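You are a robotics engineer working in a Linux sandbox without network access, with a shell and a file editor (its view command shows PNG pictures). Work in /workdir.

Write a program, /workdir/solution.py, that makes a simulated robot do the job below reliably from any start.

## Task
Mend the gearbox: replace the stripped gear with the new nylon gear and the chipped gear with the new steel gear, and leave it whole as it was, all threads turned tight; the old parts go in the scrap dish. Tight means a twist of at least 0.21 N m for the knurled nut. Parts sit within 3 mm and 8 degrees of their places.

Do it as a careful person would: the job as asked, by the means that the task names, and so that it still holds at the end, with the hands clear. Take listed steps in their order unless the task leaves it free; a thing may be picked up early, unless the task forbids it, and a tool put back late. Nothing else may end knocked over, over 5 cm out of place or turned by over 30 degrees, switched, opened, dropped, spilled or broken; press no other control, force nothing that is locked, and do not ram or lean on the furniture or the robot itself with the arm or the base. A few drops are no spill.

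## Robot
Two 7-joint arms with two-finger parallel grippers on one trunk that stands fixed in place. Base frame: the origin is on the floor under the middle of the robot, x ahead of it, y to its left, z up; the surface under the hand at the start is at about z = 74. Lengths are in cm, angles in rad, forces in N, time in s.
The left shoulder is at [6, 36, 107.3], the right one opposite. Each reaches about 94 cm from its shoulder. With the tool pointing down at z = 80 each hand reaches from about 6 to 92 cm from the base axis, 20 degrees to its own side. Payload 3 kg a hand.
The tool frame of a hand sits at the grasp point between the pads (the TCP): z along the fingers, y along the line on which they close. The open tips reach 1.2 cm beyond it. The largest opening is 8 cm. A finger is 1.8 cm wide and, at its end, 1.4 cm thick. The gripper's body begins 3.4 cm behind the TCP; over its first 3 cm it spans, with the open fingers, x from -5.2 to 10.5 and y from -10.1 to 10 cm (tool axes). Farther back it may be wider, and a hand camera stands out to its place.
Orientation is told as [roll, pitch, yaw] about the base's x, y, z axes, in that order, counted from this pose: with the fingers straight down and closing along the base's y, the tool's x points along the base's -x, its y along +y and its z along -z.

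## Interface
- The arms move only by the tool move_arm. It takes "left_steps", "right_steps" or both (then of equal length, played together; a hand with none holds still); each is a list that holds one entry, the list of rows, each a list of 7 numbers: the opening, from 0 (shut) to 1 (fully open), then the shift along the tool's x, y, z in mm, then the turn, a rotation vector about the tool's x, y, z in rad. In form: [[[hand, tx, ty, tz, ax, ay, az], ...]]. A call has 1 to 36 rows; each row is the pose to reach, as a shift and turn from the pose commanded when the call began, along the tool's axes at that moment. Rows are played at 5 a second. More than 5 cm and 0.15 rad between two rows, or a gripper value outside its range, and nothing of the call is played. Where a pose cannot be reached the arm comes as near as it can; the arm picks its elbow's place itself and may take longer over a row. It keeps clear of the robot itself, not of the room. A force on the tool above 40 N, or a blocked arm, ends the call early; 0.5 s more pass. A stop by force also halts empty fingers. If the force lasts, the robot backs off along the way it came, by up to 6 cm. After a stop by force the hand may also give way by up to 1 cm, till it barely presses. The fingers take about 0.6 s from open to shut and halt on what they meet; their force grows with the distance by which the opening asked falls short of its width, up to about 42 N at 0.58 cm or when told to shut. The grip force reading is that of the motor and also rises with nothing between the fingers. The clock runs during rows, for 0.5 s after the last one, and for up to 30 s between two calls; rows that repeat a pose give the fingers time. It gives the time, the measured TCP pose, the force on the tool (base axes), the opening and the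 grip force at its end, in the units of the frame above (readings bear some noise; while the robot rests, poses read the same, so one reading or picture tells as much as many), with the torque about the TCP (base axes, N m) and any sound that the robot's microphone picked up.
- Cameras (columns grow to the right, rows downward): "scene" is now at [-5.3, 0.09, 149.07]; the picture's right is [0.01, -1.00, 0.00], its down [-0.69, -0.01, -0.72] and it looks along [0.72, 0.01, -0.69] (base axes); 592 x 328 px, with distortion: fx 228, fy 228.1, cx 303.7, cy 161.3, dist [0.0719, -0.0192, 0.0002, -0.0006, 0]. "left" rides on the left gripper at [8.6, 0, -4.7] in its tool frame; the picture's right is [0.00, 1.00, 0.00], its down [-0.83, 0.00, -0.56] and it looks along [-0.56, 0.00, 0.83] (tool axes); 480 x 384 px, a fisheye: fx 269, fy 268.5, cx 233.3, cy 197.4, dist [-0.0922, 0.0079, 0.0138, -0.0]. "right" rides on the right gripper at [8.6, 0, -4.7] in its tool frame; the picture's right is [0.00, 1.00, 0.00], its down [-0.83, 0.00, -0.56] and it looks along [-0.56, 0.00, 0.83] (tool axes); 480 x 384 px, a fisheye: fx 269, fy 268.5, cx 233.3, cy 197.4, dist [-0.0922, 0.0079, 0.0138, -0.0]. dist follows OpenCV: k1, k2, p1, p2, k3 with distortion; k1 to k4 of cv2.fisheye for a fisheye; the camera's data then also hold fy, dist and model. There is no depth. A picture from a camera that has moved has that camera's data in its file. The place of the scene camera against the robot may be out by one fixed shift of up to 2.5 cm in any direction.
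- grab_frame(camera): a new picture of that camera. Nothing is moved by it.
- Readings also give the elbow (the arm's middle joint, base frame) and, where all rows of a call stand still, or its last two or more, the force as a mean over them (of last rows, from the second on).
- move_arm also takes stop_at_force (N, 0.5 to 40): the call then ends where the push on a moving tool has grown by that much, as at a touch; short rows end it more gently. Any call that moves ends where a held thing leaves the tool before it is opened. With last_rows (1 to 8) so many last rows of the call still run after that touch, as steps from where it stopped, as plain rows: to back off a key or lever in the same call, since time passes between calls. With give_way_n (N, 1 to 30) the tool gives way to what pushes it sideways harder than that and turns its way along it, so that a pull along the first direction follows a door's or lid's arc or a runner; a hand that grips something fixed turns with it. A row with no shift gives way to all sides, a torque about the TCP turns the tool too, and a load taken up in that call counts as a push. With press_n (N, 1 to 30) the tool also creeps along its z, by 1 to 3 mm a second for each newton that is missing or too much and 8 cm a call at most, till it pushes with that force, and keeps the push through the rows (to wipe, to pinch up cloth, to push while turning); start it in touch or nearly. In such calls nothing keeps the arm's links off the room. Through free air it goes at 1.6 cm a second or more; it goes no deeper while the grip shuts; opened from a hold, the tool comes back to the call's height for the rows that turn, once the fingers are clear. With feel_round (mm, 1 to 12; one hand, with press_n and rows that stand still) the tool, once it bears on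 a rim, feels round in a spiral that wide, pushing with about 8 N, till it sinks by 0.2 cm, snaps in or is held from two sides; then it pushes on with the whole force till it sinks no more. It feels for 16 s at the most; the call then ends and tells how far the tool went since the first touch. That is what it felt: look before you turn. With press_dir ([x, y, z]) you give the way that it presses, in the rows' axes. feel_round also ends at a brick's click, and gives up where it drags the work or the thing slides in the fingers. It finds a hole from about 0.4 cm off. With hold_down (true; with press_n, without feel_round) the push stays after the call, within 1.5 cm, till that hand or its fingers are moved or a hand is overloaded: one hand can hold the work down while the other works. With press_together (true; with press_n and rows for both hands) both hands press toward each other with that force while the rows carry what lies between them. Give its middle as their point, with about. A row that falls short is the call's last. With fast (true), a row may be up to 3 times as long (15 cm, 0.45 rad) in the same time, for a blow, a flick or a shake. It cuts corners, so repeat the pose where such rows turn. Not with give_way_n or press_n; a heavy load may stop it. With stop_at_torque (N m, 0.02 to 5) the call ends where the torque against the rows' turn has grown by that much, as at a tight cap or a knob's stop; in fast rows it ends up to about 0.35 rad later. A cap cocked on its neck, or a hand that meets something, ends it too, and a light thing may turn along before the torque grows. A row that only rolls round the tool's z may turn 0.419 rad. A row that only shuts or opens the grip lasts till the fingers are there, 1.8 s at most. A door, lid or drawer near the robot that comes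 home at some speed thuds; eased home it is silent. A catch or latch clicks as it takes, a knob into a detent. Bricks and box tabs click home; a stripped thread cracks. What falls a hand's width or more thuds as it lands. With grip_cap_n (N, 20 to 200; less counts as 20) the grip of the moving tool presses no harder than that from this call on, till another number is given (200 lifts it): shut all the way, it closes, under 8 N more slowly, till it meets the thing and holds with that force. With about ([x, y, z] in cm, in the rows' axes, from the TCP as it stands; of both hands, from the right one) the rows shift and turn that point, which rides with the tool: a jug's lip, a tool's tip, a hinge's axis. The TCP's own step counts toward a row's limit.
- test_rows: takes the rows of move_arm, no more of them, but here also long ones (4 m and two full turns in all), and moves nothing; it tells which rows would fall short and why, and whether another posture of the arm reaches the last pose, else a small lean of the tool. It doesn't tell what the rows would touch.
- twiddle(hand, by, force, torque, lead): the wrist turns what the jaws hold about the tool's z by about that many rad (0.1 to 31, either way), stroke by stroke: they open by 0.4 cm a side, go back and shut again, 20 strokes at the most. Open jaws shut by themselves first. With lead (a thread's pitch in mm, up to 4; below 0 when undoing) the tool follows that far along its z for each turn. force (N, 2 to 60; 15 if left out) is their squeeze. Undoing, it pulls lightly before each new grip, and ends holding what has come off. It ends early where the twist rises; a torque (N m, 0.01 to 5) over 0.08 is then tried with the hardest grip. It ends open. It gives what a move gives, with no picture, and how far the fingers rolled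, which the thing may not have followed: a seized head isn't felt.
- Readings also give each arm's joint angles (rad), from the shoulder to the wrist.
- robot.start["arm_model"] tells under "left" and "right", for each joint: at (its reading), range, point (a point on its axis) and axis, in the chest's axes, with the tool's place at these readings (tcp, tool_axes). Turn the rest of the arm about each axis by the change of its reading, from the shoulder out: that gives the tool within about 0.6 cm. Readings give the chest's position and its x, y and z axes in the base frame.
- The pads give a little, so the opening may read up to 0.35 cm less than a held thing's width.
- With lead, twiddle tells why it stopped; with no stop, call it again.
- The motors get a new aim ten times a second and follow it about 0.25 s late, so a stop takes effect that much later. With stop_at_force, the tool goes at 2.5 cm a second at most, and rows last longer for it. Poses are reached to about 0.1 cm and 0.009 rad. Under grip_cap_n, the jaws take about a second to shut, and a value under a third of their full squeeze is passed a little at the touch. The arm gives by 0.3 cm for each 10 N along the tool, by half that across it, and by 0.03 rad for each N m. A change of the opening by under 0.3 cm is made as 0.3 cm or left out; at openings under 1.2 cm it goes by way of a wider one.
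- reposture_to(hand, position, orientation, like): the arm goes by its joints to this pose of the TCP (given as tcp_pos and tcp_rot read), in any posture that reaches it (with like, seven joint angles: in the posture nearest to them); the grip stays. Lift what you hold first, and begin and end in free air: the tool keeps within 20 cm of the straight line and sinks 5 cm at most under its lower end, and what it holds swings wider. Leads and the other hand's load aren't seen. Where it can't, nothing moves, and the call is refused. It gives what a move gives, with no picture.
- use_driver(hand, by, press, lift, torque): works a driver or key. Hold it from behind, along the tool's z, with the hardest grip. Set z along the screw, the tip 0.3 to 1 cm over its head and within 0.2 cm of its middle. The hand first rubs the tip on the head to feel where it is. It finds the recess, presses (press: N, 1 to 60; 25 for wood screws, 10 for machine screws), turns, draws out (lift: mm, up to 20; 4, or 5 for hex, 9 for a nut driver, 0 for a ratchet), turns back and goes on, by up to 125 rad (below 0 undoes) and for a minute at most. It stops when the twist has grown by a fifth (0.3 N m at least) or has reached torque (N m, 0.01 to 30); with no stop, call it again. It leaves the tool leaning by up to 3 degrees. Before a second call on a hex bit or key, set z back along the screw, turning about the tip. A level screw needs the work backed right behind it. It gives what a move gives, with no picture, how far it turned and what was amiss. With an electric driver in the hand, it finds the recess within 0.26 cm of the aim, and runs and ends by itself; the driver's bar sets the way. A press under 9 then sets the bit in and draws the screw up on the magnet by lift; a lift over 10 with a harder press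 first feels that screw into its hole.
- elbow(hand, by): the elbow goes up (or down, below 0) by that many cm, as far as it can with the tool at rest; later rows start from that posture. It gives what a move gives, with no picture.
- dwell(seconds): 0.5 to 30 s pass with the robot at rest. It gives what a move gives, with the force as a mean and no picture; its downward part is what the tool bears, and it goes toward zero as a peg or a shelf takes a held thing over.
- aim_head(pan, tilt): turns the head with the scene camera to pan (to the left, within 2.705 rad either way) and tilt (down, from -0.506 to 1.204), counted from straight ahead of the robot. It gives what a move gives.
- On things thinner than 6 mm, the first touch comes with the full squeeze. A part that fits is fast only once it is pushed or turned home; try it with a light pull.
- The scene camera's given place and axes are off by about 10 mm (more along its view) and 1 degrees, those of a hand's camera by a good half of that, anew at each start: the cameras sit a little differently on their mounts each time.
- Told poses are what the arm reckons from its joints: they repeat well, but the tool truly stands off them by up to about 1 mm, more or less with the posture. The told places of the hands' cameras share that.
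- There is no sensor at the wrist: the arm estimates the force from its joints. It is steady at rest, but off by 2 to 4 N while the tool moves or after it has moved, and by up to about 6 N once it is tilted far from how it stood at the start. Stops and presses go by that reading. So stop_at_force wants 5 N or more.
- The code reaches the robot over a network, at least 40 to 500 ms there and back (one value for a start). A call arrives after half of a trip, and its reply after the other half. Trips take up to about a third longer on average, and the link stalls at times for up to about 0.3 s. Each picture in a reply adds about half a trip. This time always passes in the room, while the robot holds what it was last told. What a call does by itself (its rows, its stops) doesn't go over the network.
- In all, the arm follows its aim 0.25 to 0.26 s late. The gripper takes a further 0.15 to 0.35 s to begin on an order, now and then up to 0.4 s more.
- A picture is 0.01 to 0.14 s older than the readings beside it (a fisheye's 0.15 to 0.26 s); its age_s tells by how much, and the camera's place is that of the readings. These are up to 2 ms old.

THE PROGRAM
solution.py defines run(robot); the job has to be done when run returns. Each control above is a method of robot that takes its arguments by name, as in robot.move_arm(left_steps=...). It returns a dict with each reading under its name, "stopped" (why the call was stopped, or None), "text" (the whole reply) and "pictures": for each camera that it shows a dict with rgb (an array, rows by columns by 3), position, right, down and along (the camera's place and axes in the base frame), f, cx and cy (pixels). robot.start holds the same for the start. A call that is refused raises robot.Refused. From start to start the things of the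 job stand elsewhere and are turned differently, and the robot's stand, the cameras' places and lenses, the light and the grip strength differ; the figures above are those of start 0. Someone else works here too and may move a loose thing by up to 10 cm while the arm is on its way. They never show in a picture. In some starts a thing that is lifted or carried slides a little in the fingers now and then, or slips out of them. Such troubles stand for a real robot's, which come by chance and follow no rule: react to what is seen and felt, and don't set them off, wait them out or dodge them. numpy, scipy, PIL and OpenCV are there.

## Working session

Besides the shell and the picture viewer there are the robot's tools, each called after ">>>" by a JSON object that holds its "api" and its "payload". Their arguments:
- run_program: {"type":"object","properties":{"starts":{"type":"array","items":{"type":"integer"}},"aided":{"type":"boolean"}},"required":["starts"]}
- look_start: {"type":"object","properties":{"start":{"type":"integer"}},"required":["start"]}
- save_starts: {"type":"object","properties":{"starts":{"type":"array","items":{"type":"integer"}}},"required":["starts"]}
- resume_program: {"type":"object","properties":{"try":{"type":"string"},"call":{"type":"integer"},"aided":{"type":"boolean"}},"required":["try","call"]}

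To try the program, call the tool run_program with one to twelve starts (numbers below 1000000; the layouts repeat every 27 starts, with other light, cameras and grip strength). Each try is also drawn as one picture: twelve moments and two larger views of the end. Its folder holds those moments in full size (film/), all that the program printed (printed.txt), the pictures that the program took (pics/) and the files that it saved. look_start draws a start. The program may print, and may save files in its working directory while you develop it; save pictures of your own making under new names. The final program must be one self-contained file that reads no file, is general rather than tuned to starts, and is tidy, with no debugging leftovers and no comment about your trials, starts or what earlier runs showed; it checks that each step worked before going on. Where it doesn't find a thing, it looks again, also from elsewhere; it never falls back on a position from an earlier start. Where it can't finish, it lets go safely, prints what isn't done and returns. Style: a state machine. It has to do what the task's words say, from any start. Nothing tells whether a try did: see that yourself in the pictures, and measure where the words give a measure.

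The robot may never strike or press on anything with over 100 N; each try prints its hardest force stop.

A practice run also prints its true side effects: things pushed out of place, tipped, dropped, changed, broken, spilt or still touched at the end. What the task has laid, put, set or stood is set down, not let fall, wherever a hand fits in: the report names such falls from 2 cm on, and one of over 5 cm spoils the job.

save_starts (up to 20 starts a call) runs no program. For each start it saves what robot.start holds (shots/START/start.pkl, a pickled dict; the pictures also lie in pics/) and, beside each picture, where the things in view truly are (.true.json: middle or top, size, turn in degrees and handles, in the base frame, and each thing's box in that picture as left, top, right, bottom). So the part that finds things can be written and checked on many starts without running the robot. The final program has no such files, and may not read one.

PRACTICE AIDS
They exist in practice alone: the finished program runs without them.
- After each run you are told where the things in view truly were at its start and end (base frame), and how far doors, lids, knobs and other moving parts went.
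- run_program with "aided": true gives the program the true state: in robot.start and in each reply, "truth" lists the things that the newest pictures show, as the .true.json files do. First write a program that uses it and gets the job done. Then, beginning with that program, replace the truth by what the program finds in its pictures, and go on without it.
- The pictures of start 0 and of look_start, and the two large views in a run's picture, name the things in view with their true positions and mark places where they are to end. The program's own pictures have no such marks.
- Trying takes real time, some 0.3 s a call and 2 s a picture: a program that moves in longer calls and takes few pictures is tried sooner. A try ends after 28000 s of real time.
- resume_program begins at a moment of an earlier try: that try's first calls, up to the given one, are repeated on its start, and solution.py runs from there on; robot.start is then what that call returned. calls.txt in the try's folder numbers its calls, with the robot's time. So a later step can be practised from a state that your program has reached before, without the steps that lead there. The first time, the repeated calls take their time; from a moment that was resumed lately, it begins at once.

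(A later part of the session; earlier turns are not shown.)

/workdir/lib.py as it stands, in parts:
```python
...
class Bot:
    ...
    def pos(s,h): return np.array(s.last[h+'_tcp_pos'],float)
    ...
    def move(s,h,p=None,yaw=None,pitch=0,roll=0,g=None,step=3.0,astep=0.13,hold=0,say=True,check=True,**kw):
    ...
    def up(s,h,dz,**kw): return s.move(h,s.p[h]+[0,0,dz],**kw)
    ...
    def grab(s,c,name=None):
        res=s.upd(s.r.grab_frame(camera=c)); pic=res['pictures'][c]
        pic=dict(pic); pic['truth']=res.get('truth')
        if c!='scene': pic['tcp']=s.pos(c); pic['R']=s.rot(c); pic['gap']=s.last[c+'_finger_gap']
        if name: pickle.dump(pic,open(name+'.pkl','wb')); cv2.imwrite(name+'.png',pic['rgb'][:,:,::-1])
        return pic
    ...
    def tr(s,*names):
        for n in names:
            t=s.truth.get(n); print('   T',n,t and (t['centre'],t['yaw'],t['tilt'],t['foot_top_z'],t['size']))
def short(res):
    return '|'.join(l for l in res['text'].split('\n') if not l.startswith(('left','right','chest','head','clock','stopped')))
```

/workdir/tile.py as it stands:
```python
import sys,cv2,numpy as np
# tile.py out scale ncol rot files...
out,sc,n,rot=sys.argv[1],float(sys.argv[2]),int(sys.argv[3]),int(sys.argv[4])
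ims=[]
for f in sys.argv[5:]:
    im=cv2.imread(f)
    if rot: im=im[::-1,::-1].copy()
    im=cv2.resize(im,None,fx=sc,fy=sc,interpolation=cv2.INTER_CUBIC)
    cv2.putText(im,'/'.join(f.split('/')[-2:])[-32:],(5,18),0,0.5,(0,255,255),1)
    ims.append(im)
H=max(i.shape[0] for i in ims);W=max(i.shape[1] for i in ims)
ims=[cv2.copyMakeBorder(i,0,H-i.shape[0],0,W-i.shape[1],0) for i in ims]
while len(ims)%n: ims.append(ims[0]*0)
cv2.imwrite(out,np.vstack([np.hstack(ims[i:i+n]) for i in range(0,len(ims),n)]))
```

>>> {"api": "resume_program", "payload": {"try": "runs/009_start7", "call": 67, "aided": true}}

```text
start 7: the program ran to its end; ended at 364 s after 35 calls; force stops 0; side effects: gb worm gear is still touched; picture: runs/010_start7/film.png
truly, at the start (base frame, cm): gear case middle [56.1, -1.0, 79.6], turned -124.0 degrees; nylon gear middle [65.2, 21.7, 75.9], turned -61.0 degrees; steel gear middle [54.3, 30.0, 75.4], turned -102.0 degrees; gearbox cover middle [52.5, -5.5, 81.2], turned -124.0 degrees; knurled nut middle [51.2, -6.9, 84.7], turned -124.0 degrees; scrap top [63.0, -28.0, 74.4], turned -90.0 degrees; scrap dish middle [63.0, -28.0, 75.1], turned -90.0 degrees; leaflet middle [92.5, 1.2, 87.3], turned -99.0 degrees
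truly, at the end (base frame, cm): gear case middle [56.1, -1.0, 79.6], turned -124.0 degrees; nylon gear middle [53.7, -3.2, 78.9], turned -135.0 degrees; steel gear middle [54.3, 30.0, 75.4], turned -102.0 degrees; gearbox cover middle [37.3, -10.6, 76.6], turned -124.0 degrees; knurled nut middle [45.1, -25.0, 74.9], turned -135.0 degrees; stripped gear middle [58.6, -30.0, 76.3], turned -48.0 degrees; chipped gear middle [63.0, -24.7, 76.8], turned -89.0 degrees; scrap top [63.0, -28.0, 74.4], turned -90.0 degrees; scrap dish middle [63.0, -28.0, 75.1], turned -90.0 degrees; leaflet middle [92.5, 1.2, 87.3], turned -99.0 degrees
, 0, [74.4, 78.2], [4.8, 4.8, 3.8])
r 325.6 want [49.82 -3.69 91.65] at [49.63, -3.79, 91.67] [-0.004, -0.004, -0.59] F [1.0, -0.7, 0.0] T [0.2, -0.1, 0.23] gap 7.99 0.0  
r 327.2 want [54.61 -6.92 88.97] at [54.5, -6.86, 88.99] [0.004, 0.396, -0.587] F [1.0, 1.0, 0.0] T [-0.21, 0.08, 0.08] gap 7.99 0.1  
r 329.6 want [49.42 -6.48 91.65] at [49.27, -6.53, 91.55] [-0.003, 0.0, 0.318] F [0.5, 2.8, 0.4] T [-0.18, 0.05, 0.25] gap 7.99 0.0  
r 333.1 want [51.62 -2.39 91.65] at [51.42, -2.37, 91.62] [0.0, 0.0, -1.29] F [-0.6, 0.4, -0.4] T [0.16, -0.08, 0.04] gap 7.99 0.1  
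r 338.1 want [52.49 -7.9  91.65] at [52.36, -7.94, 91.6] [0.002, 0.0, 1.234] F [-0.4, 4.2, 0.5] T [-0.31, 0.11, 0.03] gap 7.99 0.0  
r 339.4 want [52.62 -8.73 91.65] at [52.53, -8.74, 91.58] [0.002, 0.0, 1.614] F [-1.5, 4.1, 0.7] T [-0.29, -0.03, 0.15] gap 7.99 0.0  
r 342.8 want [ 45. -40. 105.] at [45.02, -40.06, 105.06] [-0.004, -0.005, 0.002] F [-1.8, 4.7, -1.6] T [-0.42, -0.11, -0.06] gap 7.99 0.0  
l 345.2 want [65.2 21.7 88. ] at [65.16, 21.71, 88.04] [0.0, 0.002, -0.002] F [0.0, 0.1, 1.3] T [-0.14, 0.06, -0.01] gap 4.8 0.1  
l 347.4 want [65.2 21.7 77.1] at [65.18, 21.67, 77.11] [0.0, 0.0, -0.002] F [0.5, 1.4, 1.1] T [-0.3, 0.12, 0.04] gap 4.8 0.0  
l 349.4 want [65.2 21.7 77.1] at [65.16, 21.68, 77.09] [0.0, 0.0, -0.002] F [0.6, 1.4, 0.9] T [-0.31, 0.13, 0.04] gap 2.16 36.6  
l 351.0 want [65.2 21.7 91.1] at [65.18, 21.74, 91.14] [0.0, 0.002, -0.002] F [0.3, -0.2, -0.4] T [-0.15, 0.14, -0.1] gap 2.16 37.2  
   T nylon gear ([65.2, 21.7, 90.0], -61.0, 0, [88.1, 91.9], [4.8, 4.8, 3.8])
l 353.8 want [53.7 -3.2 90. ] at [53.69, -3.25, 90.03] [0.0, 0.0, -1.293] F [0.6, 1.3, -0.9] T [-0.21, 0.26, -0.04] gap 2.16 36.9  
l 354.8 want [53.7 -3.2 85. ] at [53.69, -3.2, 84.98] [0.0, -0.002, -1.29] F [0.0, 1.0, 1.1] T [-0.14, 0.12, 0.13] gap 2.16 37.2  
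l 355.6 want [53.7 -3.2 85. ] at [53.68, -3.2, 84.98] [-0.002, -0.002, -1.29] F [0.5, 0.9, 1.0] T [-0.13, 0.17, 0.14] gap 2.16 36.9  
   T nylon gear ([53.7, -3.2, 83.8], -135.0, 0, [81.9, 85.7], [4.8, 4.8, 3.8])
l 363.7 want [53.7 -3.2 79.7] at [53.72, -3.18, 80.12] [-0.002, 0.0, -1.29] F [0.5, 1.6, 0.8] T [-0.27, 0.08, 0.07] gap 2.16 36.7 stopped in row 36 (left hand): the force on the tool changed by as much as was asked; the commanded pose now lies on the row's line, as far along as t 
   T nylon gear ([53.7, -3.2, 78.9], -135.0, 0, [77.0, 80.8], [4.8, 4.8, 3.8])
   T gear case ([56.1, -1.0, 79.6], -124.0, 0, [74.0, 85.1], [26.7, 10.6, 11.1])
```

```bash
cd /workdir; d=runs/010_start7; python3 tile.py /tmp/c.png 1.35 3 1 $d/em{0,1,4}.png runs/009_start7/chipheld.png $d/stripheld.png $d/stripdown.png $d/nyheld.png $d/nyover.png $d/nyin.png; tail -1 $d/calls.txt
```

```text
102 363.8 s grab_frame
```

View /tmp/c.png

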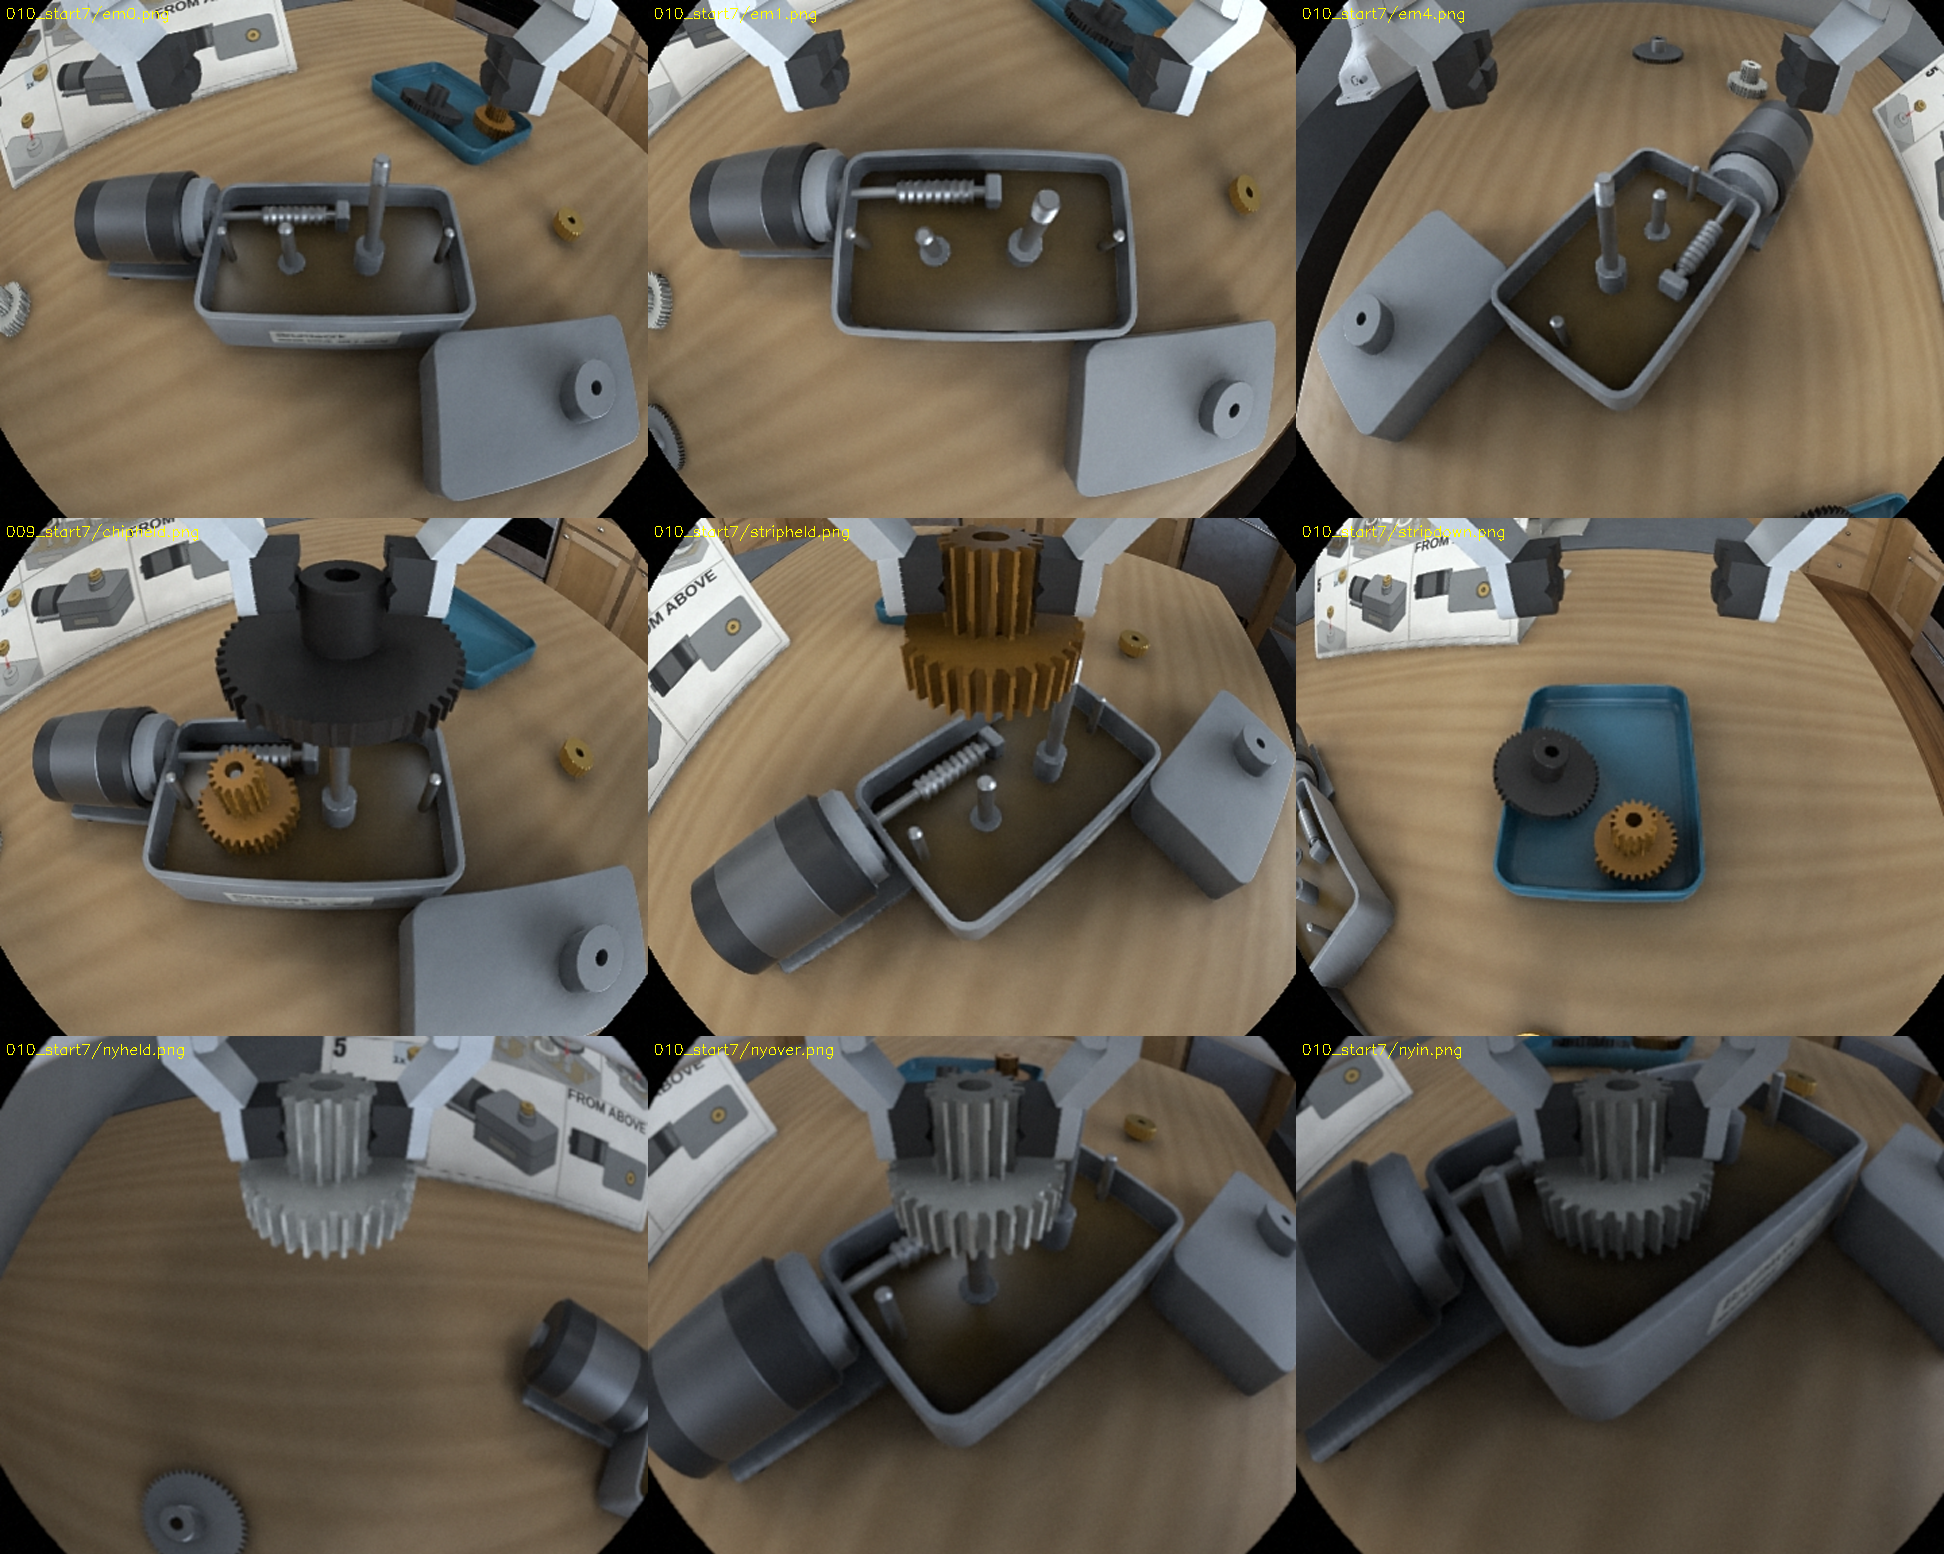

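```bash
cd /workdir; cat > solution.py <<'E'
import sys,os
sys.path.insert(0,'/workdir')
from lib import *
def run(robot):
    b=Bot(robot); h='left'; t0=time.time()
    yaw=np.radians(-124+90)
    S=np.array([51.2,-6.9,0]); P=np.array([53.7,-3.2,0]); Z=np.array([0,0,1.])
    def probe(C,z0,z1,y,off,name):
        b.move(h,[*b.p[h][:2],z0],step=1,say=False)
        b.move(h,C+z0*Z+[*off,0],y,say=False,hold=1)
        p0=b.pos(h)-C
        r=b.move(h,C+z1*Z+[*off,0],step=.3,stop_at_force=7,say=False)
        b.grab(h); t=b.truth[name]
        print(name,'off',off,'act',p0[:2].round(2),'yaw',round(y,2),'-> z',b.pos(h)[2],(b.pos(h)-C)[:2].round(2),r[h+'_ft_force'],t['centre'],t['yaw'],t['tilt'],b.truth['gear case']['centre'],b.truth['gear case']['yaw'])
    for dy in(.04,.08,.12,.16): probe(P,84.5,79.7,yaw-.7+dy,(0,0),'nylon gear')
    for off in[(.1,0),(-.1,0),(0,.1),(0,-.1),(.2,0),(-.2,0),(0,.2),(0,-.2),(.3,0),(0,.3)]: probe(P,84.5,79.7,yaw-.7,off,'nylon gear')
    probe(P,84.5,79.7,yaw-.7,(0,0),'nylon gear')
    b.move(h,g=.42,hold=2); b.up(h,11,step=1.5)
    N=np.array([54.3,30,0])
    b.move(h,N+88*Z,0,g=.6); b.move(h,N+77.2*Z,step=1.5); b.move(h,g=0,hold=3)
    b.up(h,14); b.grab(h,'stheld'); b.tr('steel gear','nylon gear')
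    b.move(h,S+91*Z,yaw); b.move(h,S+89*Z)
    b.grab(h,'stover'); b.tr('steel gear')
    for dy in(0,.035,.07,.105): probe(S,89,81.5,yaw+dy,(0,0),'steel gear'); b.tr('nylon gear')
    b.grab(h,'stin')
    for off in[(.1,0),(-.1,0),(0,.1),(0,-.1),(.2,0),(0,.2)]: probe(S,89,81.5,yaw,off,'steel gear')
    probe(S,89,81.5,yaw,(0,0),'steel gear')
E
```

```text
(no output)
```

>>> {"api": "resume_program", "payload": {"try": "runs/010_start7", "call": 102, "aided": true}}

```text
start 7: the program ran to its end; ended at 524 s after 115 calls; force stops 0; side effects: gb big gear is still touched; picture: runs/011_start7/film.png
truly, at the start (base frame, cm): gear case middle [56.1, -1.0, 79.6], turned -124.0 degrees; nylon gear middle [65.2, 21.7, 75.9], turned -61.0 degrees; steel gear middle [54.3, 30.0, 75.4], turned -102.0 degrees; gearbox cover middle [52.5, -5.5, 81.2], turned -124.0 degrees; knurled nut middle [51.2, -6.9, 84.7], turned -124.0 degrees; scrap top [63.0, -28.0, 74.4], turned -90.0 degrees; scrap dish middle [63.0, -28.0, 75.1], turned -90.0 degrees; leaflet middle [92.5, 1.2, 87.3], turned -99.0 degrees
truly, at the end (base frame, cm): gear case middle [56.1, -1.0, 79.6], turned -124.0 degrees; nylon gear middle [53.7, -3.2, 78.9], turned -135.0 degrees; steel gear middle [51.2, -6.8, 86.4], turned -138.0 degrees; gearbox cover middle [37.3, -10.6, 76.6], turned -124.0 degrees; knurled nut middle [45.1, -25.0, 74.9], turned -135.0 degrees; stripped gear middle [58.6, -30.0, 76.3], turned -48.0 degrees; chipped gear middle [63.0, -24.7, 76.8], turned -89.0 degrees; scrap top [63.0, -28.0, 74.4], turned -90.0 degrees; scrap dish middle [63.0, -28.0, 75.1], turned -90.0 degrees; leaflet middle [92.5, 1.2, 87.3], turned -99.0 degrees
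.0, 0.0] F [1.1, 1.0, -2.4] T [-0.23, 0.14, -0.05] gap 2.1 37.2  
   T steel gear ([54.3, 30.1, 89.4], -103.0, 0, [88.0, 90.9], [6.7, 6.7, 2.8])
   T nylon gear ([53.7, -3.2, 78.9], -135.0, 0, [77.0, 80.8], [4.8, 4.8, 3.8])
l 465.1 want [51.2 -6.9 91. ] at [51.18, -6.9, 90.99] [0.007, 0.002, -0.597] F [1.9, 1.2, -4.0] T [-0.21, 0.22, -0.04] gap 2.1 37.2  
l 465.9 want [51.2 -6.9 89. ] at [51.18, -6.87, 89.1] [0.007, 0.002, -0.597] F [0.0, 0.9, -1.7] T [-0.25, 0.03, -0.1] gap 2.1 37.0  
   T steel gear ([51.1, -6.8, 87.0], -137.0, 0, [85.6, 88.4], [6.7, 6.7, 2.8])
steel gear off (0, 0) act [-0.01  0.05] yaw -0.59 -> z 85.61 [ 0.03 -0.03] [0.5, 0.6, -3.5] [51.2, -6.9, 83.5] -137.0 1 [56.1, -1.0, 79.6] -124.0
   T nylon gear ([53.7, -3.2, 78.9], -135.0, 0, [77.0, 80.8], [4.8, 4.8, 3.8])
steel gear off (0, 0) act [-0.01  0.08] yaw -0.56 -> z 85.52 [ 0.   -0.02] [1.5, -2.1, -4.4] [51.2, -6.9, 83.4] -136.0 2 [56.1, -1.0, 79.6] -124.0
   T nylon gear ([53.7, -3.2, 78.9], -135.0, 0, [77.0, 80.8], [4.8, 4.8, 3.8])
steel gear off (0, 0) act [-0.04  0.11] yaw -0.52 -> z 85.91 [-0.01 -0.01] [0.9, -2.2, -2.7] [51.2, -6.9, 83.8] -134.0 2 [56.1, -1.0, 79.6] -124.0
   T nylon gear ([53.7, -3.2, 78.9], -135.0, 0, [77.0, 80.8], [4.8, 4.8, 3.8])
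steel gear off (0, 0) act [-0.03  0.09] yaw -0.49 -> z 87.24 [-0.01  0.03] [1.1, 0.6, -2.8] [51.1, -6.9, 85.2] -132.0 2 [56.1, -1.0, 79.6] -124.0
   T nylon gear ([53.7, -3.2, 78.9], -135.0, 0, [77.0, 80.8], [4.8, 4.8, 3.8])
steel gear off (0.1, 0) act [0.1  0.11] yaw -0.59 -> z 88.41 [0.07 0.04] [-0.1, 0.8, -2.1] [51.2, -6.8, 86.3] -138.0 2 [56.1, -1.0, 79.6] -124.0
steel gear off (-0.1, 0) act [-0.03  0.05] yaw -0.59 -> z 85.21 [-0.02 -0.03] [0.7, 0.3, -2.1] [51.1, -6.9, 83.1] -138.0 2 [56.1, -1.0, 79.6] -124.0
steel gear off (0, 0.1) act [-0.08  0.15] yaw -0.59 -> z 87.75 [-0.04  0.06] [0.0, -1.9, -3.6] [51.1, -6.8, 85.7] -138.0 3 [56.1, -1.0, 79.6] -124.0
steel gear off (0, -0.1) act [-0.05 -0.01] yaw -0.59 -> z 82.21 [ 0.02 -0.01] [0.3, 1.7, -0.6] [51.2, -6.9, 80.1] -138.0 1 [56.1, -1.0, 79.6] -124.0
steel gear off (0.2, 0) act [0.14 0.01] yaw -0.59 -> z 84.06 [ 0.04 -0.06] [-1.8, 0.2, -3.4] [51.2, -6.9, 82.0] -139.0 1 [56.1, -1.0, 79.6] -124.0
steel gear off (0, 0.2) act [0.13 0.25] yaw -0.59 -> z 88.56 [0.16 0.24] [0.9, -0.1, -2.5] [51.3, -6.6, 86.5] -138.0 1 [56.1, -1.0, 79.6] -124.0
steel gear off (0, 0) act [-0.05  0.08] yaw -0.59 -> z 88.43 [0.01 0.03] [0.7, 1.1, -3.0] [51.2, -6.8, 86.4] -138.0 1 [56.1, -1.0, 79.6] -124.0
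```

```bash
cd /workdir; cut -c1-200 runs/011_start7/printed.txt; tail -1 runs/011_start7/calls.txt
```

```text
nylon gear off (0, 0) act [-0.05 -0.02] yaw -1.25 -> z 80.1 [-0.02 -0.03] [0.5, 1.3, 1.2] [53.7, -3.2, 78.9] -133.0 0 [56.1, -1.0, 79.6] -124.0
nylon gear off (0, 0) act [-0.06  0.03] yaw -1.21 -> z 80.12 [-0.01  0.  ] [0.2, 0.5, 1.2] [53.7, -3.2, 78.9] -130.0 0 [56.1, -1.0, 79.6] -124.0
nylon gear off (0, 0) act [-0.01  0.02] yaw -1.17 -> z 80.1 [0.01 0.  ] [0.6, 1.5, -0.3] [53.7, -3.2, 78.9] -128.0 0 [56.1, -1.0, 79.6] -124.0
nylon gear off (0, 0) act [-0.02  0.01] yaw -1.13 -> z 80.09 [-0.01  0.04] [0.9, 0.6, 1.1] [53.7, -3.2, 78.9] -126.0 0 [56.1, -1.0, 79.6] -124.0
nylon gear off (0.1, 0) act [ 0.09 -0.05] yaw -1.29 -> z 83.29 [ 0.1  -0.08] [0.0, 0.6, -0.1] [53.8, -3.3, 82.1] -135.0 1 [56.1, -1.0, 79.6] -124.0
nylon gear off (-0.1, 0) act [-0.08  0.03] yaw -1.29 -> z 80.07 [-0.01 -0.03] [1.2, 1.7, 1.4] [53.7, -3.2, 78.9] -135.0 0 [56.1, -1.0, 79.6] -124.0
nylon gear off (0, 0.1) act [-0.09  0.11] yaw -1.29 -> z 80.08 [-0.03  0.06] [0.1, -2.1, 0.2] [53.7, -3.2, 78.9] -136.0 0 [56.1, -1.0, 79.6] -124.0
nylon gear off (0, -0.1) act [-0.03  0.03] yaw -1.29 -> z 80.07 [-0.02  0.  ] [0.1, 1.7, 1.4] [53.7, -3.2, 78.9] -135.0 0 [56.1, -1.0, 79.6] -124.0
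nylon gear off (0.2, 0) act [0.16 0.01] yaw -1.29 -> z 83.26 [ 0.1  -0.03] [-0.3, 0.8, 0.2] [53.8, -3.2, 82.1] -135.0 1 [56.1, -1.0, 79.6] -124.0
nylon gear off (-0.2, 0) act [-0.12 -0.01] yaw -1.29 -> z 80.06 [-0.05 -0.03] [1.2, 2.0, 1.1] [53.7, -3.2, 78.9] -136.0 0 [56.1, -1.0, 79.6] -124.0
nylon gear off (0, 0.2) act [-0.08  0.26] yaw -1.29 -> z 83.32 [-0.06  0.18] [1.1, -0.9, 1.3] [53.7, -3.0, 82.1] -135.0 0 [56.1, -1.0, 79.6] -124.0
nylon gear off (0, -0.2) act [ 0.02 -0.05] yaw -1.29 -> z 83.21 [ 0.02 -0.04] [1.5, 1.1, -0.3] [53.8, -3.3, 82.1] -135.0 0 [56.1, -1.0, 79.6] -124.0
nylon gear off (0.3, 0) act [ 0.32 -0.08] yaw -1.29 -> z 83.44 [ 0.3  -0.12] [-0.3, 1.3, 0.9] [54.0, -3.3, 82.3] -135.0 1 [56.1, -1.0, 79.6] -124.0
nylon gear off (0, 0.3) act [-0.05  0.32] yaw -1.29 -> z 83.33 [-0.02  0.22] [0.7, -1.2, -0.3] [53.7, -3.0, 82.2] -135.0 0 [56.1, -1.0, 79.6] -124.0
nylon gear off (0, 0) act [0.03 0.13] yaw -1.29 -> z 80.77 [-0.01  0.04] [0.5, 0.0, -0.4] [53.7, -3.2, 79.6] -135.0 0 [56.1, -1.0, 79.6] -124.0
l 450.8 want [53.69 -3.16 80.77] at [53.72, -3.07, 80.84] [0.0, 0.007, -1.292] F [0.2, -0.9, -0.2] T [-0.05, 0.02, 0.0] gap 3.36 0.0  
l 453.0 want [53.69 -3.16 91.77] at [53.7, -3.16, 91.8] [0.0, 0.009, -1.29] F [0.7, 0.9, 0.0] T [-0.24, 0.12, -0.05] gap 3.36 0.1  
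l 456.1 want [54.3 30.  88. ] at [54.42, 30.09, 88.34] [0.007, -0.002, 0.002] F [0.7, -0.4, -0.1] T [-0.11, -0.01, 0.07] gap 4.76 0.1  
l 458.4 want [54.3 30.  77.2] at [54.41, 30.06, 77.47] [0.009, 0.0, 0.0] F [1.1, 1.0, 0.9] T [-0.24, 0.15, 0.22] gap 4.76 0.0  
l 460.2 want [54.3 30.  77.2] at [54.41, 30.07, 77.48] [0.005, 0.0, 0.0] F [1.2, 1.8, 1.4] T [-0.33, 0.15, 0.22] gap 2.1 37.0  
l 461.8 want [54.3 30.  91.2] at [54.39, 30.05, 91.5] [0.009, 0.0, 0.0] F [1.1, 1.0, -2.4] T [-0.23, 0.14, -0.05] gap 2.1 37.2  
   T steel gear ([54.3, 30.1, 89.4], -103.0, 0, [88.0, 90.9], [6.7, 6.7, 2.8])
   T nylon gear ([53.7, -3.2, 78.9], -135.0, 0, [77.0, 80.8], [4.8, 4.8, 3.8])
l 465.1 want [51.2 -6.9 91. ] at [51.18, -6.9, 90.99] [0.007, 0.002, -0.597] F [1.9, 1.2, -4.0] T [-0.21, 0.22, -0.04] gap 2.1 37.2  
l 465.9 want [51.2 -6.9 89. ] at [51.18, -6.87, 89.1] [0.007, 0.002, -0.597] F [0.0, 0.9, -1.7] T [-0.25, 0.03, -0.1] gap 2.1 37.0  
   T steel gear ([51.1, -6.8, 87.0], -137.0, 0, [85.6, 88.4], [6.7, 6.7, 2.8])
steel gear off (0, 0) act [-0.01  0.05] yaw -0.59 -> z 85.61 [ 0.03 -0.03] [0.5, 0.6, -3.5] [51.2, -6.9, 83.5] -137.0 1 [56.1, -1.0, 79.6] -124.0
   T nylon gear ([53.7, -3.2, 78.9], -135.0, 0, [77.0, 80.8], [4.8, 4.8, 3.8])
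steel gear off (0, 0) act [-0.01  0.08] yaw -0.56 -> z 85.52 [ 0.   -0.02] [1.5, -2.1, -4.4] [51.2, -6.9, 83.4] -136.0 2 [56.1, -1.0, 79.6] -124.0
   T nylon gear ([53.7, -3.2, 78.9], -135.0, 0, [77.0, 80.8], [4.8, 4.8, 3.8])
steel gear off (0, 0) act [-0.04  0.11] yaw -0.52 -> z 85.91 [-0.01 -0.01] [0.9, -2.2, -2.7] [51.2, -6.9, 83.8] -134.0 2 [56.1, -1.0, 79.6] -124.0
   T nylon gear ([53.7, -3.2, 78.9], -135.0, 0, [77.0, 80.8], [4.8, 4.8, 3.8])
steel gear off (0, 0) act [-0.03  0.09] yaw -0.49 -> z 87.24 [-0.01  0.03] [1.1, 0.6, -2.8] [51.1, -6.9, 85.2] -132.0 2 [56.1, -1.0, 79.6] -124.0
   T nylon gear ([53.7, -3.2, 78.9], -135.0, 0, [77.0, 80.8], [4.8, 4.8, 3.8])
steel gear off (0.1, 0) act [0.1  0.11] yaw -0.59 -> z 88.41 [0.07 0.04] [-0.1, 0.8, -2.1] [51.2, -6.8, 86.3] -138.0 2 [56.1, -1.0, 79.6] -124.0
steel gear off (-0.1, 0) act [-0.03  0.05] yaw -0.59 -> z 85.21 [-0.02 -0.03] [0.7, 0.3, -2.1] [51.1, -6.9, 83.1] -138.0 2 [56.1, -1.0, 79.6] -124.0
steel gear off (0, 0.1) act [-0.08  0.15] yaw -0.59 -> z 87.75 [-0.04  0.06] [0.0, -1.9, -3.6] [51.1, -6.8, 85.7] -138.0 3 [56.1, -1.0, 79.6] -124.0
steel gear off (0, -0.1) act [-0.05 -0.01] yaw -0.59 -> z 82.21 [ 0.02 -0.01] [0.3, 1.7, -0.6] [51.2, -6.9, 80.1] -138.0 1 [56.1, -1.0, 79.6] -124.0
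steel gear off (0.2, 0) act [0.14 0.01] yaw -0.59 -> z 84.06 [ 0.04 -0.06] [-1.8, 0.2, -3.4] [51.2, -6.9, 82.0] -139.0 1 [56.1, -1.0, 79.6] -124.0
steel gear off (0, 0.2) act [0.13 0.25] yaw -0.59 -> z 88.56 [0.16 0.24] [0.9, -0.1, -2.5] [51.3, -6.6, 86.5] -138.0 1 [56.1, -1.0, 79.6] -124.0
steel gear off (0, 0) act [-0.05  0.08] yaw -0.59 -> z 88.43 [0.01 0.03] [0.7, 1.1, -3.0] [51.2, -6.8, 86.4] -138.0 1 [56.1, -1.0, 79.6] -124.0
217 524.1 s grab_frame
```

```bash
cd /workdir; cat > solution.py <<'E'
import sys,os
sys.path.insert(0,'/workdir')
from lib import *
def run(robot):
    b=Bot(robot); h='left'; t0=time.time()
    yaw=np.radians(-124+90)
    S=np.array([51.2,-6.9,0]); P=np.array([53.7,-3.2,0]); Z=np.array([0,0,1.])
    def probe(C,z0,y,off,name,**kw):
        b.move(h,[*b.p[h][:2],z0],step=1,say=False)
        b.move(h,C+z0*Z+[*off,0],y,say=False,hold=1)
        p0=b.pos(h)-C; t=b.last['clock']; t0=time.time()
        r=b.move(h,say=False,**kw)
        dt=r['clock']-t
        b.grab(h); t=b.truth[name]
        print(name,'off',off,'act',p0[:2].round(2),kw,'\n   -> z',b.pos(h)[2],(b.pos(h)-C)[:2].round(2),r[h+'_tcp_rot'],r[h+'_ft_force'],t['centre'],t['yaw'],t['tilt'],b.truth['gear case']['centre'],b.truth['gear case']['yaw'],round(dt,1),round(time.time()-t0,1),'\n    ',r['stopped'],short(r))
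    for off in[(0,0),(.15,0),(0,.15),(-.2,0),(0,-.3)]: probe(S,89,yaw,off,'steel gear',hold=2,press_n=8,feel_round=4)
    for off in[(0,0),(.1,0),(0,.1),(-.1,0),(0,-.2)]: probe(S,89,yaw,off,'steel gear',hold=30,press_n=6,give_way_n=2)
E
```

```text
(no output)
```

>>> {"api": "resume_program", "payload": {"try": "runs/011_start7", "call": 217, "aided": true}}

```text
start 7: the program ran to its end; ended at 645 s after 40 calls; force stops 0; side effects: gb big gear is still touched; picture: runs/012_start7/film.png
truly, at the start (base frame, cm): gear case middle [56.1, -1.0, 79.6], turned -124.0 degrees; nylon gear middle [65.2, 21.7, 75.9], turned -61.0 degrees; steel gear middle [54.3, 30.0, 75.4], turned -102.0 degrees; gearbox cover middle [52.5, -5.5, 81.2], turned -124.0 degrees; knurled nut middle [51.2, -6.9, 84.7], turned -124.0 degrees; scrap top [63.0, -28.0, 74.4], turned -90.0 degrees; scrap dish middle [63.0, -28.0, 75.1], turned -90.0 degrees; leaflet middle [92.5, 1.2, 87.3], turned -99.0 degrees
truly, at the end (base frame, cm): gear case middle [56.1, -1.0, 79.6], turned -124.0 degrees; nylon gear middle [53.6, -3.2, 78.9], turned -136.0 degrees; steel gear middle [51.1, -6.9, 83.2], turned -135.0 degrees; gearbox cover middle [37.3, -10.6, 76.6], turned -124.0 degrees; knurled nut middle [45.1, -25.0, 74.9], turned -135.0 degrees; stripped gear middle [58.6, -30.0, 76.3], turned -48.0 degrees; chipped gear middle [63.0, -24.7, 76.8], turned -89.0 degrees; scrap top [63.0, -28.0, 74.4], turned -90.0 degrees; scrap dish middle [63.0, -28.0, 75.1], turned -90.0 degrees; leaflet middle [92.5, 1.2, 87.3], turned -99.0 degrees
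d from two sides; the commanded pose is now the measured one the left tool went since the first touch: [0.01, -0.03, -0.02]
steel gear off (0, 0.15) act [0.03 0.16] {'hold': 2, 'press_n': 8, 'feel_round': 4} 
   -> z 82.15 [ 0.05 -0.09] [0.0, 0.0, -0.59] [1.0, 1.3, -1.7] [51.2, -6.9, 80.1] -138.0 0 [56.1, -1.0, 79.6] -124.0 14.3 24.7 
     stopped in row 3 (left hand): it sank and bears again, or is held from two sides; the commanded pose is now the measured one the left tool went since the first touch: [0.04, -0.04, -0.02]
steel gear off (-0.2, 0) act [-0.17 -0.01] {'hold': 2, 'press_n': 8, 'feel_round': 4} 
   -> z 82.12 [ 0.   -0.07] [0.0, 0.0, -0.593] [0.2, -0.1, -0.8] [51.1, -6.9, 80.1] -139.0 0 [56.1, -1.0, 79.6] -124.0 12.6 21.4 
     stopped in row 3 (left hand): it sank and bears again, or is held from two sides; the commanded pose is now the measured one the left tool went since the first touch: [0.03, 0.0, -0.02]
steel gear off (0, -0.3) act [ 0.07 -0.28] {'hold': 2, 'press_n': 8, 'feel_round': 4} 
   -> z 82.15 [-0.01 -0.1 ] [0.002, -0.005, -0.595] [-0.4, 1.2, -1.9] [51.1, -6.9, 80.1] -139.0 1 [56.1, -1.0, 79.6] -124.0 6.6 9.6 
     stopped in row 3 (left hand): it sank and bears again, or is held from two sides; the commanded pose is now the measured one the left tool went since the first touch: [-0.13, 0.13, -6.21]
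steel gear off (0, 0) act [-0.01  0.07] {'hold': 30, 'press_n': 6, 'give_way_n': 2} 
   -> z 84.97 [-0.01 -0.06] [0.014, -0.014, -0.506] [0.2, 1.3, -2.3] [51.1, -6.9, 82.9] -134.0 1 [56.1, -1.0, 79.6] -124.0 6.8 9.5 
     None 
steel gear off (0.1, 0) act [ 0.11 -0.07] {'hold': 30, 'press_n': 6, 'give_way_n': 2} 
   -> z 84.72 [ 0.06 -0.04] [-0.009, 0.002, -0.527] [-0.3, 1.1, -1.3] [51.1, -6.9, 82.7] -135.0 1 [56.1, -1.0, 79.6] -124.0 6.8 8.5 
     None 
steel gear off (0, 0.1) act [0.04 0.11] {'hold': 30, 'press_n': 6, 'give_way_n': 2} 
   -> z 85.06 [-0.05 -0.15] [0.047, 0.021, -0.485] [2.1, 1.4, 5.4] [51.1, -6.9, 83.0] -133.0 2 [56.1, -1.0, 79.6] -124.0 6.9 10.0 
     None 
steel gear off (-0.1, 0) act [-0.14 -0.01] {'hold': 30, 'press_n': 6, 'give_way_n': 2} 
   -> z 84.77 [-0.06 -0.02] [-0.006, 0.017, -0.573] [2.3, -0.5, -0.9] [51.1, -6.9, 82.7] -138.0 1 [56.1, -1.0, 79.6] -124.0 6.9 8.4 
     None 
steel gear off (0, -0.2) act [-0.02 -0.2 ] {'hold': 30, 'press_n': 6, 'give_way_n': 2} 
   -> z 85.25 [-0.09 -0.1 ] [0.014, -0.058, -0.519] [1.1, 3.8, -1.6] [51.1, -6.9, 83.2] -135.0 1 [56.1, -1.0, 79.6] -124.0 6.8 6.9 
     None
```

```bash
cd /workdir; cut -c1-400 runs/012_start7/printed.txt; tail -1 runs/012_start7/calls.txt
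```

```text
steel gear off (0, 0) act [-0.11  0.01] {'hold': 2, 'press_n': 8, 'feel_round': 4} 
   -> z 82.15 [ 0.05 -0.08] [-0.007, 0.004, -0.601] [1.7, 0.4, -1.5] [51.2, -6.9, 80.1] -139.0 0 [56.1, -1.0, 79.6] -124.0 11.1 17.6 
     stopped in row 3 (left hand): it sank and bears again, or is held from two sides; the commanded pose is now the measured one the left tool went since the first touch: [0.07, -0.03, -0.03]
steel gear off (0.15, 0) act [0.15 0.06] {'hold': 2, 'press_n': 8, 'feel_round': 4} 
   -> z 82.14 [ 0.07 -0.09] [0.003, 0.002, -0.59] [-0.6, 2.6, -0.6] [51.2, -6.9, 80.1] -138.0 0 [56.1, -1.0, 79.6] -124.0 13.3 20.6 
     stopped in row 3 (left hand): it sank and bears again, or is held from two sides; the commanded pose is now the measured one the left tool went since the first touch: [0.01, -0.03, -0.02]
steel gear off (0, 0.15) act [0.03 0.16] {'hold': 2, 'press_n': 8, 'feel_round': 4} 
   -> z 82.15 [ 0.05 -0.09] [0.0, 0.0, -0.59] [1.0, 1.3, -1.7] [51.2, -6.9, 80.1] -138.0 0 [56.1, -1.0, 79.6] -124.0 14.3 24.7 
     stopped in row 3 (left hand): it sank and bears again, or is held from two sides; the commanded pose is now the measured one the left tool went since the first touch: [0.04, -0.04, -0.02]
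steel gear off (-0.2, 0) act [-0.17 -0.01] {'hold': 2, 'press_n': 8, 'feel_round': 4} 
   -> z 82.12 [ 0.   -0.07] [0.0, 0.0, -0.593] [0.2, -0.1, -0.8] [51.1, -6.9, 80.1] -139.0 0 [56.1, -1.0, 79.6] -124.0 12.6 21.4 
     stopped in row 3 (left hand): it sank and bears again, or is held from two sides; the commanded pose is now the measured one the left tool went since the first touch: [0.03, 0.0, -0.02]
steel gear off (0, -0.3) act [ 0.07 -0.28] {'hold': 2, 'press_n': 8, 'feel_round': 4} 
   -> z 82.15 [-0.01 -0.1 ] [0.002, -0.005, -0.595] [-0.4, 1.2, -1.9] [51.1, -6.9, 80.1] -139.0 1 [56.1, -1.0, 79.6] -124.0 6.6 9.6 
     stopped in row 3 (left hand): it sank and bears again, or is held from two sides; the commanded pose is now the measured one the left tool went since the first touch: [-0.13, 0.13, -6.21]
steel gear off (0, 0) act [-0.01  0.07] {'hold': 30, 'press_n': 6, 'give_way_n': 2} 
   -> z 84.97 [-0.01 -0.06] [0.014, -0.014, -0.506] [0.2, 1.3, -2.3] [51.1, -6.9, 82.9] -134.0 1 [56.1, -1.0, 79.6] -124.0 6.8 9.5 
     None 
steel gear off (0.1, 0) act [ 0.11 -0.07] {'hold': 30, 'press_n': 6, 'give_way_n': 2} 
   -> z 84.72 [ 0.06 -0.04] [-0.009, 0.002, -0.527] [-0.3, 1.1, -1.3] [51.1, -6.9, 82.7] -135.0 1 [56.1, -1.0, 79.6] -124.0 6.8 8.5 
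     None 
steel gear off (0, 0.1) act [0.04 0.11] {'hold': 30, 'press_n': 6, 'give_way_n': 2} 
   -> z 85.06 [-0.05 -0.15] [0.047, 0.021, -0.485] [2.1, 1.4, 5.4] [51.1, -6.9, 83.0] -133.0 2 [56.1, -1.0, 79.6] -124.0 6.9 10.0 
     None 
steel gear off (-0.1, 0) act [-0.14 -0.01] {'hold': 30, 'press_n': 6, 'give_way_n': 2} 
   -> z 84.77 [-0.06 -0.02] [-0.006, 0.017, -0.573] [2.3, -0.5, -0.9] [51.1, -6.9, 82.7] -138.0 1 [56.1, -1.0, 79.6] -124.0 6.9 8.4 
     None 
steel gear off (0, -0.2) act [-0.02 -0.2 ] {'hold': 30, 'press_n': 6, 'give_way_n': 2} 
   -> z 85.25 [-0.09 -0.1 ] [0.014, -0.058, -0.519] [1.1, 3.8, -1.6] [51.1, -6.9, 83.2] -135.0 1 [56.1, -1.0, 79.6] -124.0 6.8 6.9 
     None 
257 645.0 s grab_frame
```

```bash
cd /workdir; cat > solution.py <<'E'
import sys,os
sys.path.insert(0,'/workdir')
from lib import *
def run(robot):
    b=Bot(robot); h='left'; t0=time.time()
    yaw=np.radians(-124+90)
    S=np.array([51.2,-6.9,0]); P=np.array([53.7,-3.2,0]); Z=np.array([0,0,1.])
    def probe(C,z0,y,off,name,**kw):
        b.move(h,[*b.p[h][:2],z0],step=1,say=False)
        b.move(h,C+z0*Z+[*off,0],y,say=False,hold=1)
        p0=b.pos(h)-C; t=b.last['clock']; t0=time.time()
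        r=b.move(h,say=False,**kw)
        dt=r['clock']-t
        b.grab(h); t=b.truth[name]
        print(name,'off',off,'act',p0[:2].round(2),kw,'\n   -> z',b.pos(h)[2],(b.pos(h)-C)[:2].round(2),r[h+'_tcp_rot'],r[h+'_ft_force'],t['centre'],t['yaw'],t['tilt'],b.truth['gear case']['centre'],b.truth['gear case']['yaw'],round(dt,1),round(time.time()-t0,1),'\n    ',r['stopped'],short(r))
    probe(S,89,yaw,(0,0),'steel gear',hold=2,press_n=8,feel_round=4)
    b.move(h,g=.5,hold=2); b.up(h,11,step=1.5); b.grab(h,'both'); b.tr('steel gear','nylon gear')
    b.move(h,[45,35,105],0)
    h='right'
    b.move(h,[36,-12,92],yaw,g=.7); b.move(h,[35.95,-12.05,78.95],step=1.5); b.move(h,g=0,hold=3); b.up(h,12)
    b.move(h,S+91*Z); b.grab(h,'covover'); b.tr('gearbox cover')
    for off,dy in[((0,0),0),((.2,0),0),((0,0),.02),((0,0),-.04),((0,-.2),.06)]: probe(S,90.6,yaw+dy,off,'gearbox cover',hold=2,press_n=8,feel_round=4)
    probe(S,90.6,yaw,(0,0),'gearbox cover',hold=2,press_n=8,feel_round=4)
E
```

```text
(no output)
```

>>> {"api": "resume_program", "payload": {"try": "runs/011_start7", "call": 217, "aided": true}}

```text
start 7: the program ran to its end; ended at 633 s after 38 calls; force stops 0; side effects: gb cover is still touched; picture: runs/013_start7/film.png
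truly, at the start (base frame, cm): gear case middle [56.1, -1.0, 79.6], turned -124.0 degrees; nylon gear middle [65.2, 21.7, 75.9], turned -61.0 degrees; steel gear middle [54.3, 30.0, 75.4], turned -102.0 degrees; gearbox cover middle [52.5, -5.5, 81.2], turned -124.0 degrees; knurled nut middle [51.2, -6.9, 84.7], turned -124.0 degrees; scrap top [63.0, -28.0, 74.4], turned -90.0 degrees; scrap dish middle [63.0, -28.0, 75.1], turned -90.0 degrees; leaflet middle [92.5, 1.2, 87.3], turned -99.0 degrees
truly, at the end (base frame, cm): gear case middle [56.1, -1.0, 79.6], turned -124.0 degrees; nylon gear middle [53.7, -3.2, 78.9], turned -135.0 degrees; steel gear middle [51.1, -6.9, 80.1], turned -139.0 degrees; gearbox cover middle [52.4, -5.6, 81.2], turned -124.0 degrees; knurled nut middle [45.1, -25.0, 74.9], turned -135.0 degrees; stripped gear middle [58.6, -30.0, 76.3], turned -48.0 degrees; chipped gear middle [63.0, -24.7, 76.8], turned -89.0 degrees; scrap top [63.0, -28.0, 74.4], turned -90.0 degrees; scrap dish middle [63.0, -28.0, 75.1], turned -90.0 degrees; leaflet middle [92.5, 1.2, 87.3], turned -99.0 degrees
[15.2, 9.6, 5.2])
gearbox cover off (0, 0) act [-0.01 -0.06] {'hold': 2, 'press_n': 8, 'feel_round': 4} 
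   -> z 83.43 [-0.14 -0.07] [0.0, 0.0, -0.592] [-0.4, 4.0, -3.1] [52.4, -5.6, 81.2] -124.0 0 [56.1, -1.0, 79.6] -124.0 10.8 13.5 
     stopped in row 3 (right hand): it sank and bears again, or is held from two sides; the commanded pose is now the measured one the right tool went since the first touch: [-0.06, -0.08, -0.06]
gearbox cover off (0.2, 0) act [ 0.2  -0.07] {'hold': 2, 'press_n': 8, 'feel_round': 4} 
   -> z 83.41 [-0.04 -0.06] [0.0, -0.002, -0.592] [0.1, 1.6, -2.0] [52.5, -5.5, 81.2] -124.0 0 [56.1, -1.0, 79.6] -124.0 7.3 8.4 
     stopped in row 3 (right hand): it sank and bears again, or is held from two sides; the commanded pose is now the measured one the right tool went since the first touch: [-0.21, -0.05, -3.3]
gearbox cover off (0, 0) act [-0.06 -0.05] {'hold': 2, 'press_n': 8, 'feel_round': 4} 
   -> z 83.36 [-0.11 -0.07] [0.0, -0.001, -0.578] [1.6, 3.6, -1.1] [52.4, -5.6, 81.2] -124.0 0 [56.1, -1.0, 79.6] -124.0 9.2 11.3 
     stopped in row 3 (right hand): it sank and bears again, or is held from two sides; the commanded pose is now the measured one the right tool went since the first touch: [-0.07, -0.08, -0.05]
gearbox cover off (0, 0) act [ 0.   -0.05] {'hold': 2, 'press_n': 8, 'feel_round': 4} 
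   -> z 83.32 [-0.08  0.01] [0.0, 0.0, -0.579] [1.3, 2.6, -1.7] [52.4, -5.5, 81.2] -124.0 0 [56.1, -1.0, 79.6] -124.0 11.5 15.6 
     stopped in row 3 (right hand): it sank and bears again, or is held from two sides; the commanded pose is now the measured one the right tool went since the first touch: [-0.07, 0.04, -1.02]
gearbox cover off (0, -0.2) act [ 0.02 -0.24] {'hold': 2, 'press_n': 8, 'feel_round': 4} 
   -> z 83.3 [-0.12  0.  ] [-0.001, 0.0, -0.59] [-1.7, 1.8, -1.1] [52.4, -5.5, 81.2] -124.0 0 [56.1, -1.0, 79.6] -124.0 10.6 15.5 
     stopped in row 3 (right hand): it sank and bears again, or is held from two sides; the commanded pose is now the measured one the right tool went since the first touch: [-0.09, 0.08, -0.97]
gearbox cover off (0, 0) act [-0.01 -0.01] {'hold': 2, 'press_n': 8, 'feel_round': 4} 
   -> z 83.31 [-0.08 -0.07] [0.0, -0.002, -0.599] [-1.2, 2.7, -3.4] [52.4, -5.6, 81.2] -124.0 0 [56.1, -1.0, 79.6] -124.0 10.2 15.9 
     stopped in row 3 (right hand): it sank and bears again, or is held from two sides; the commanded pose is now the measured one the right tool went since the first touch: [-0.07, -0.09, 0.0]
```

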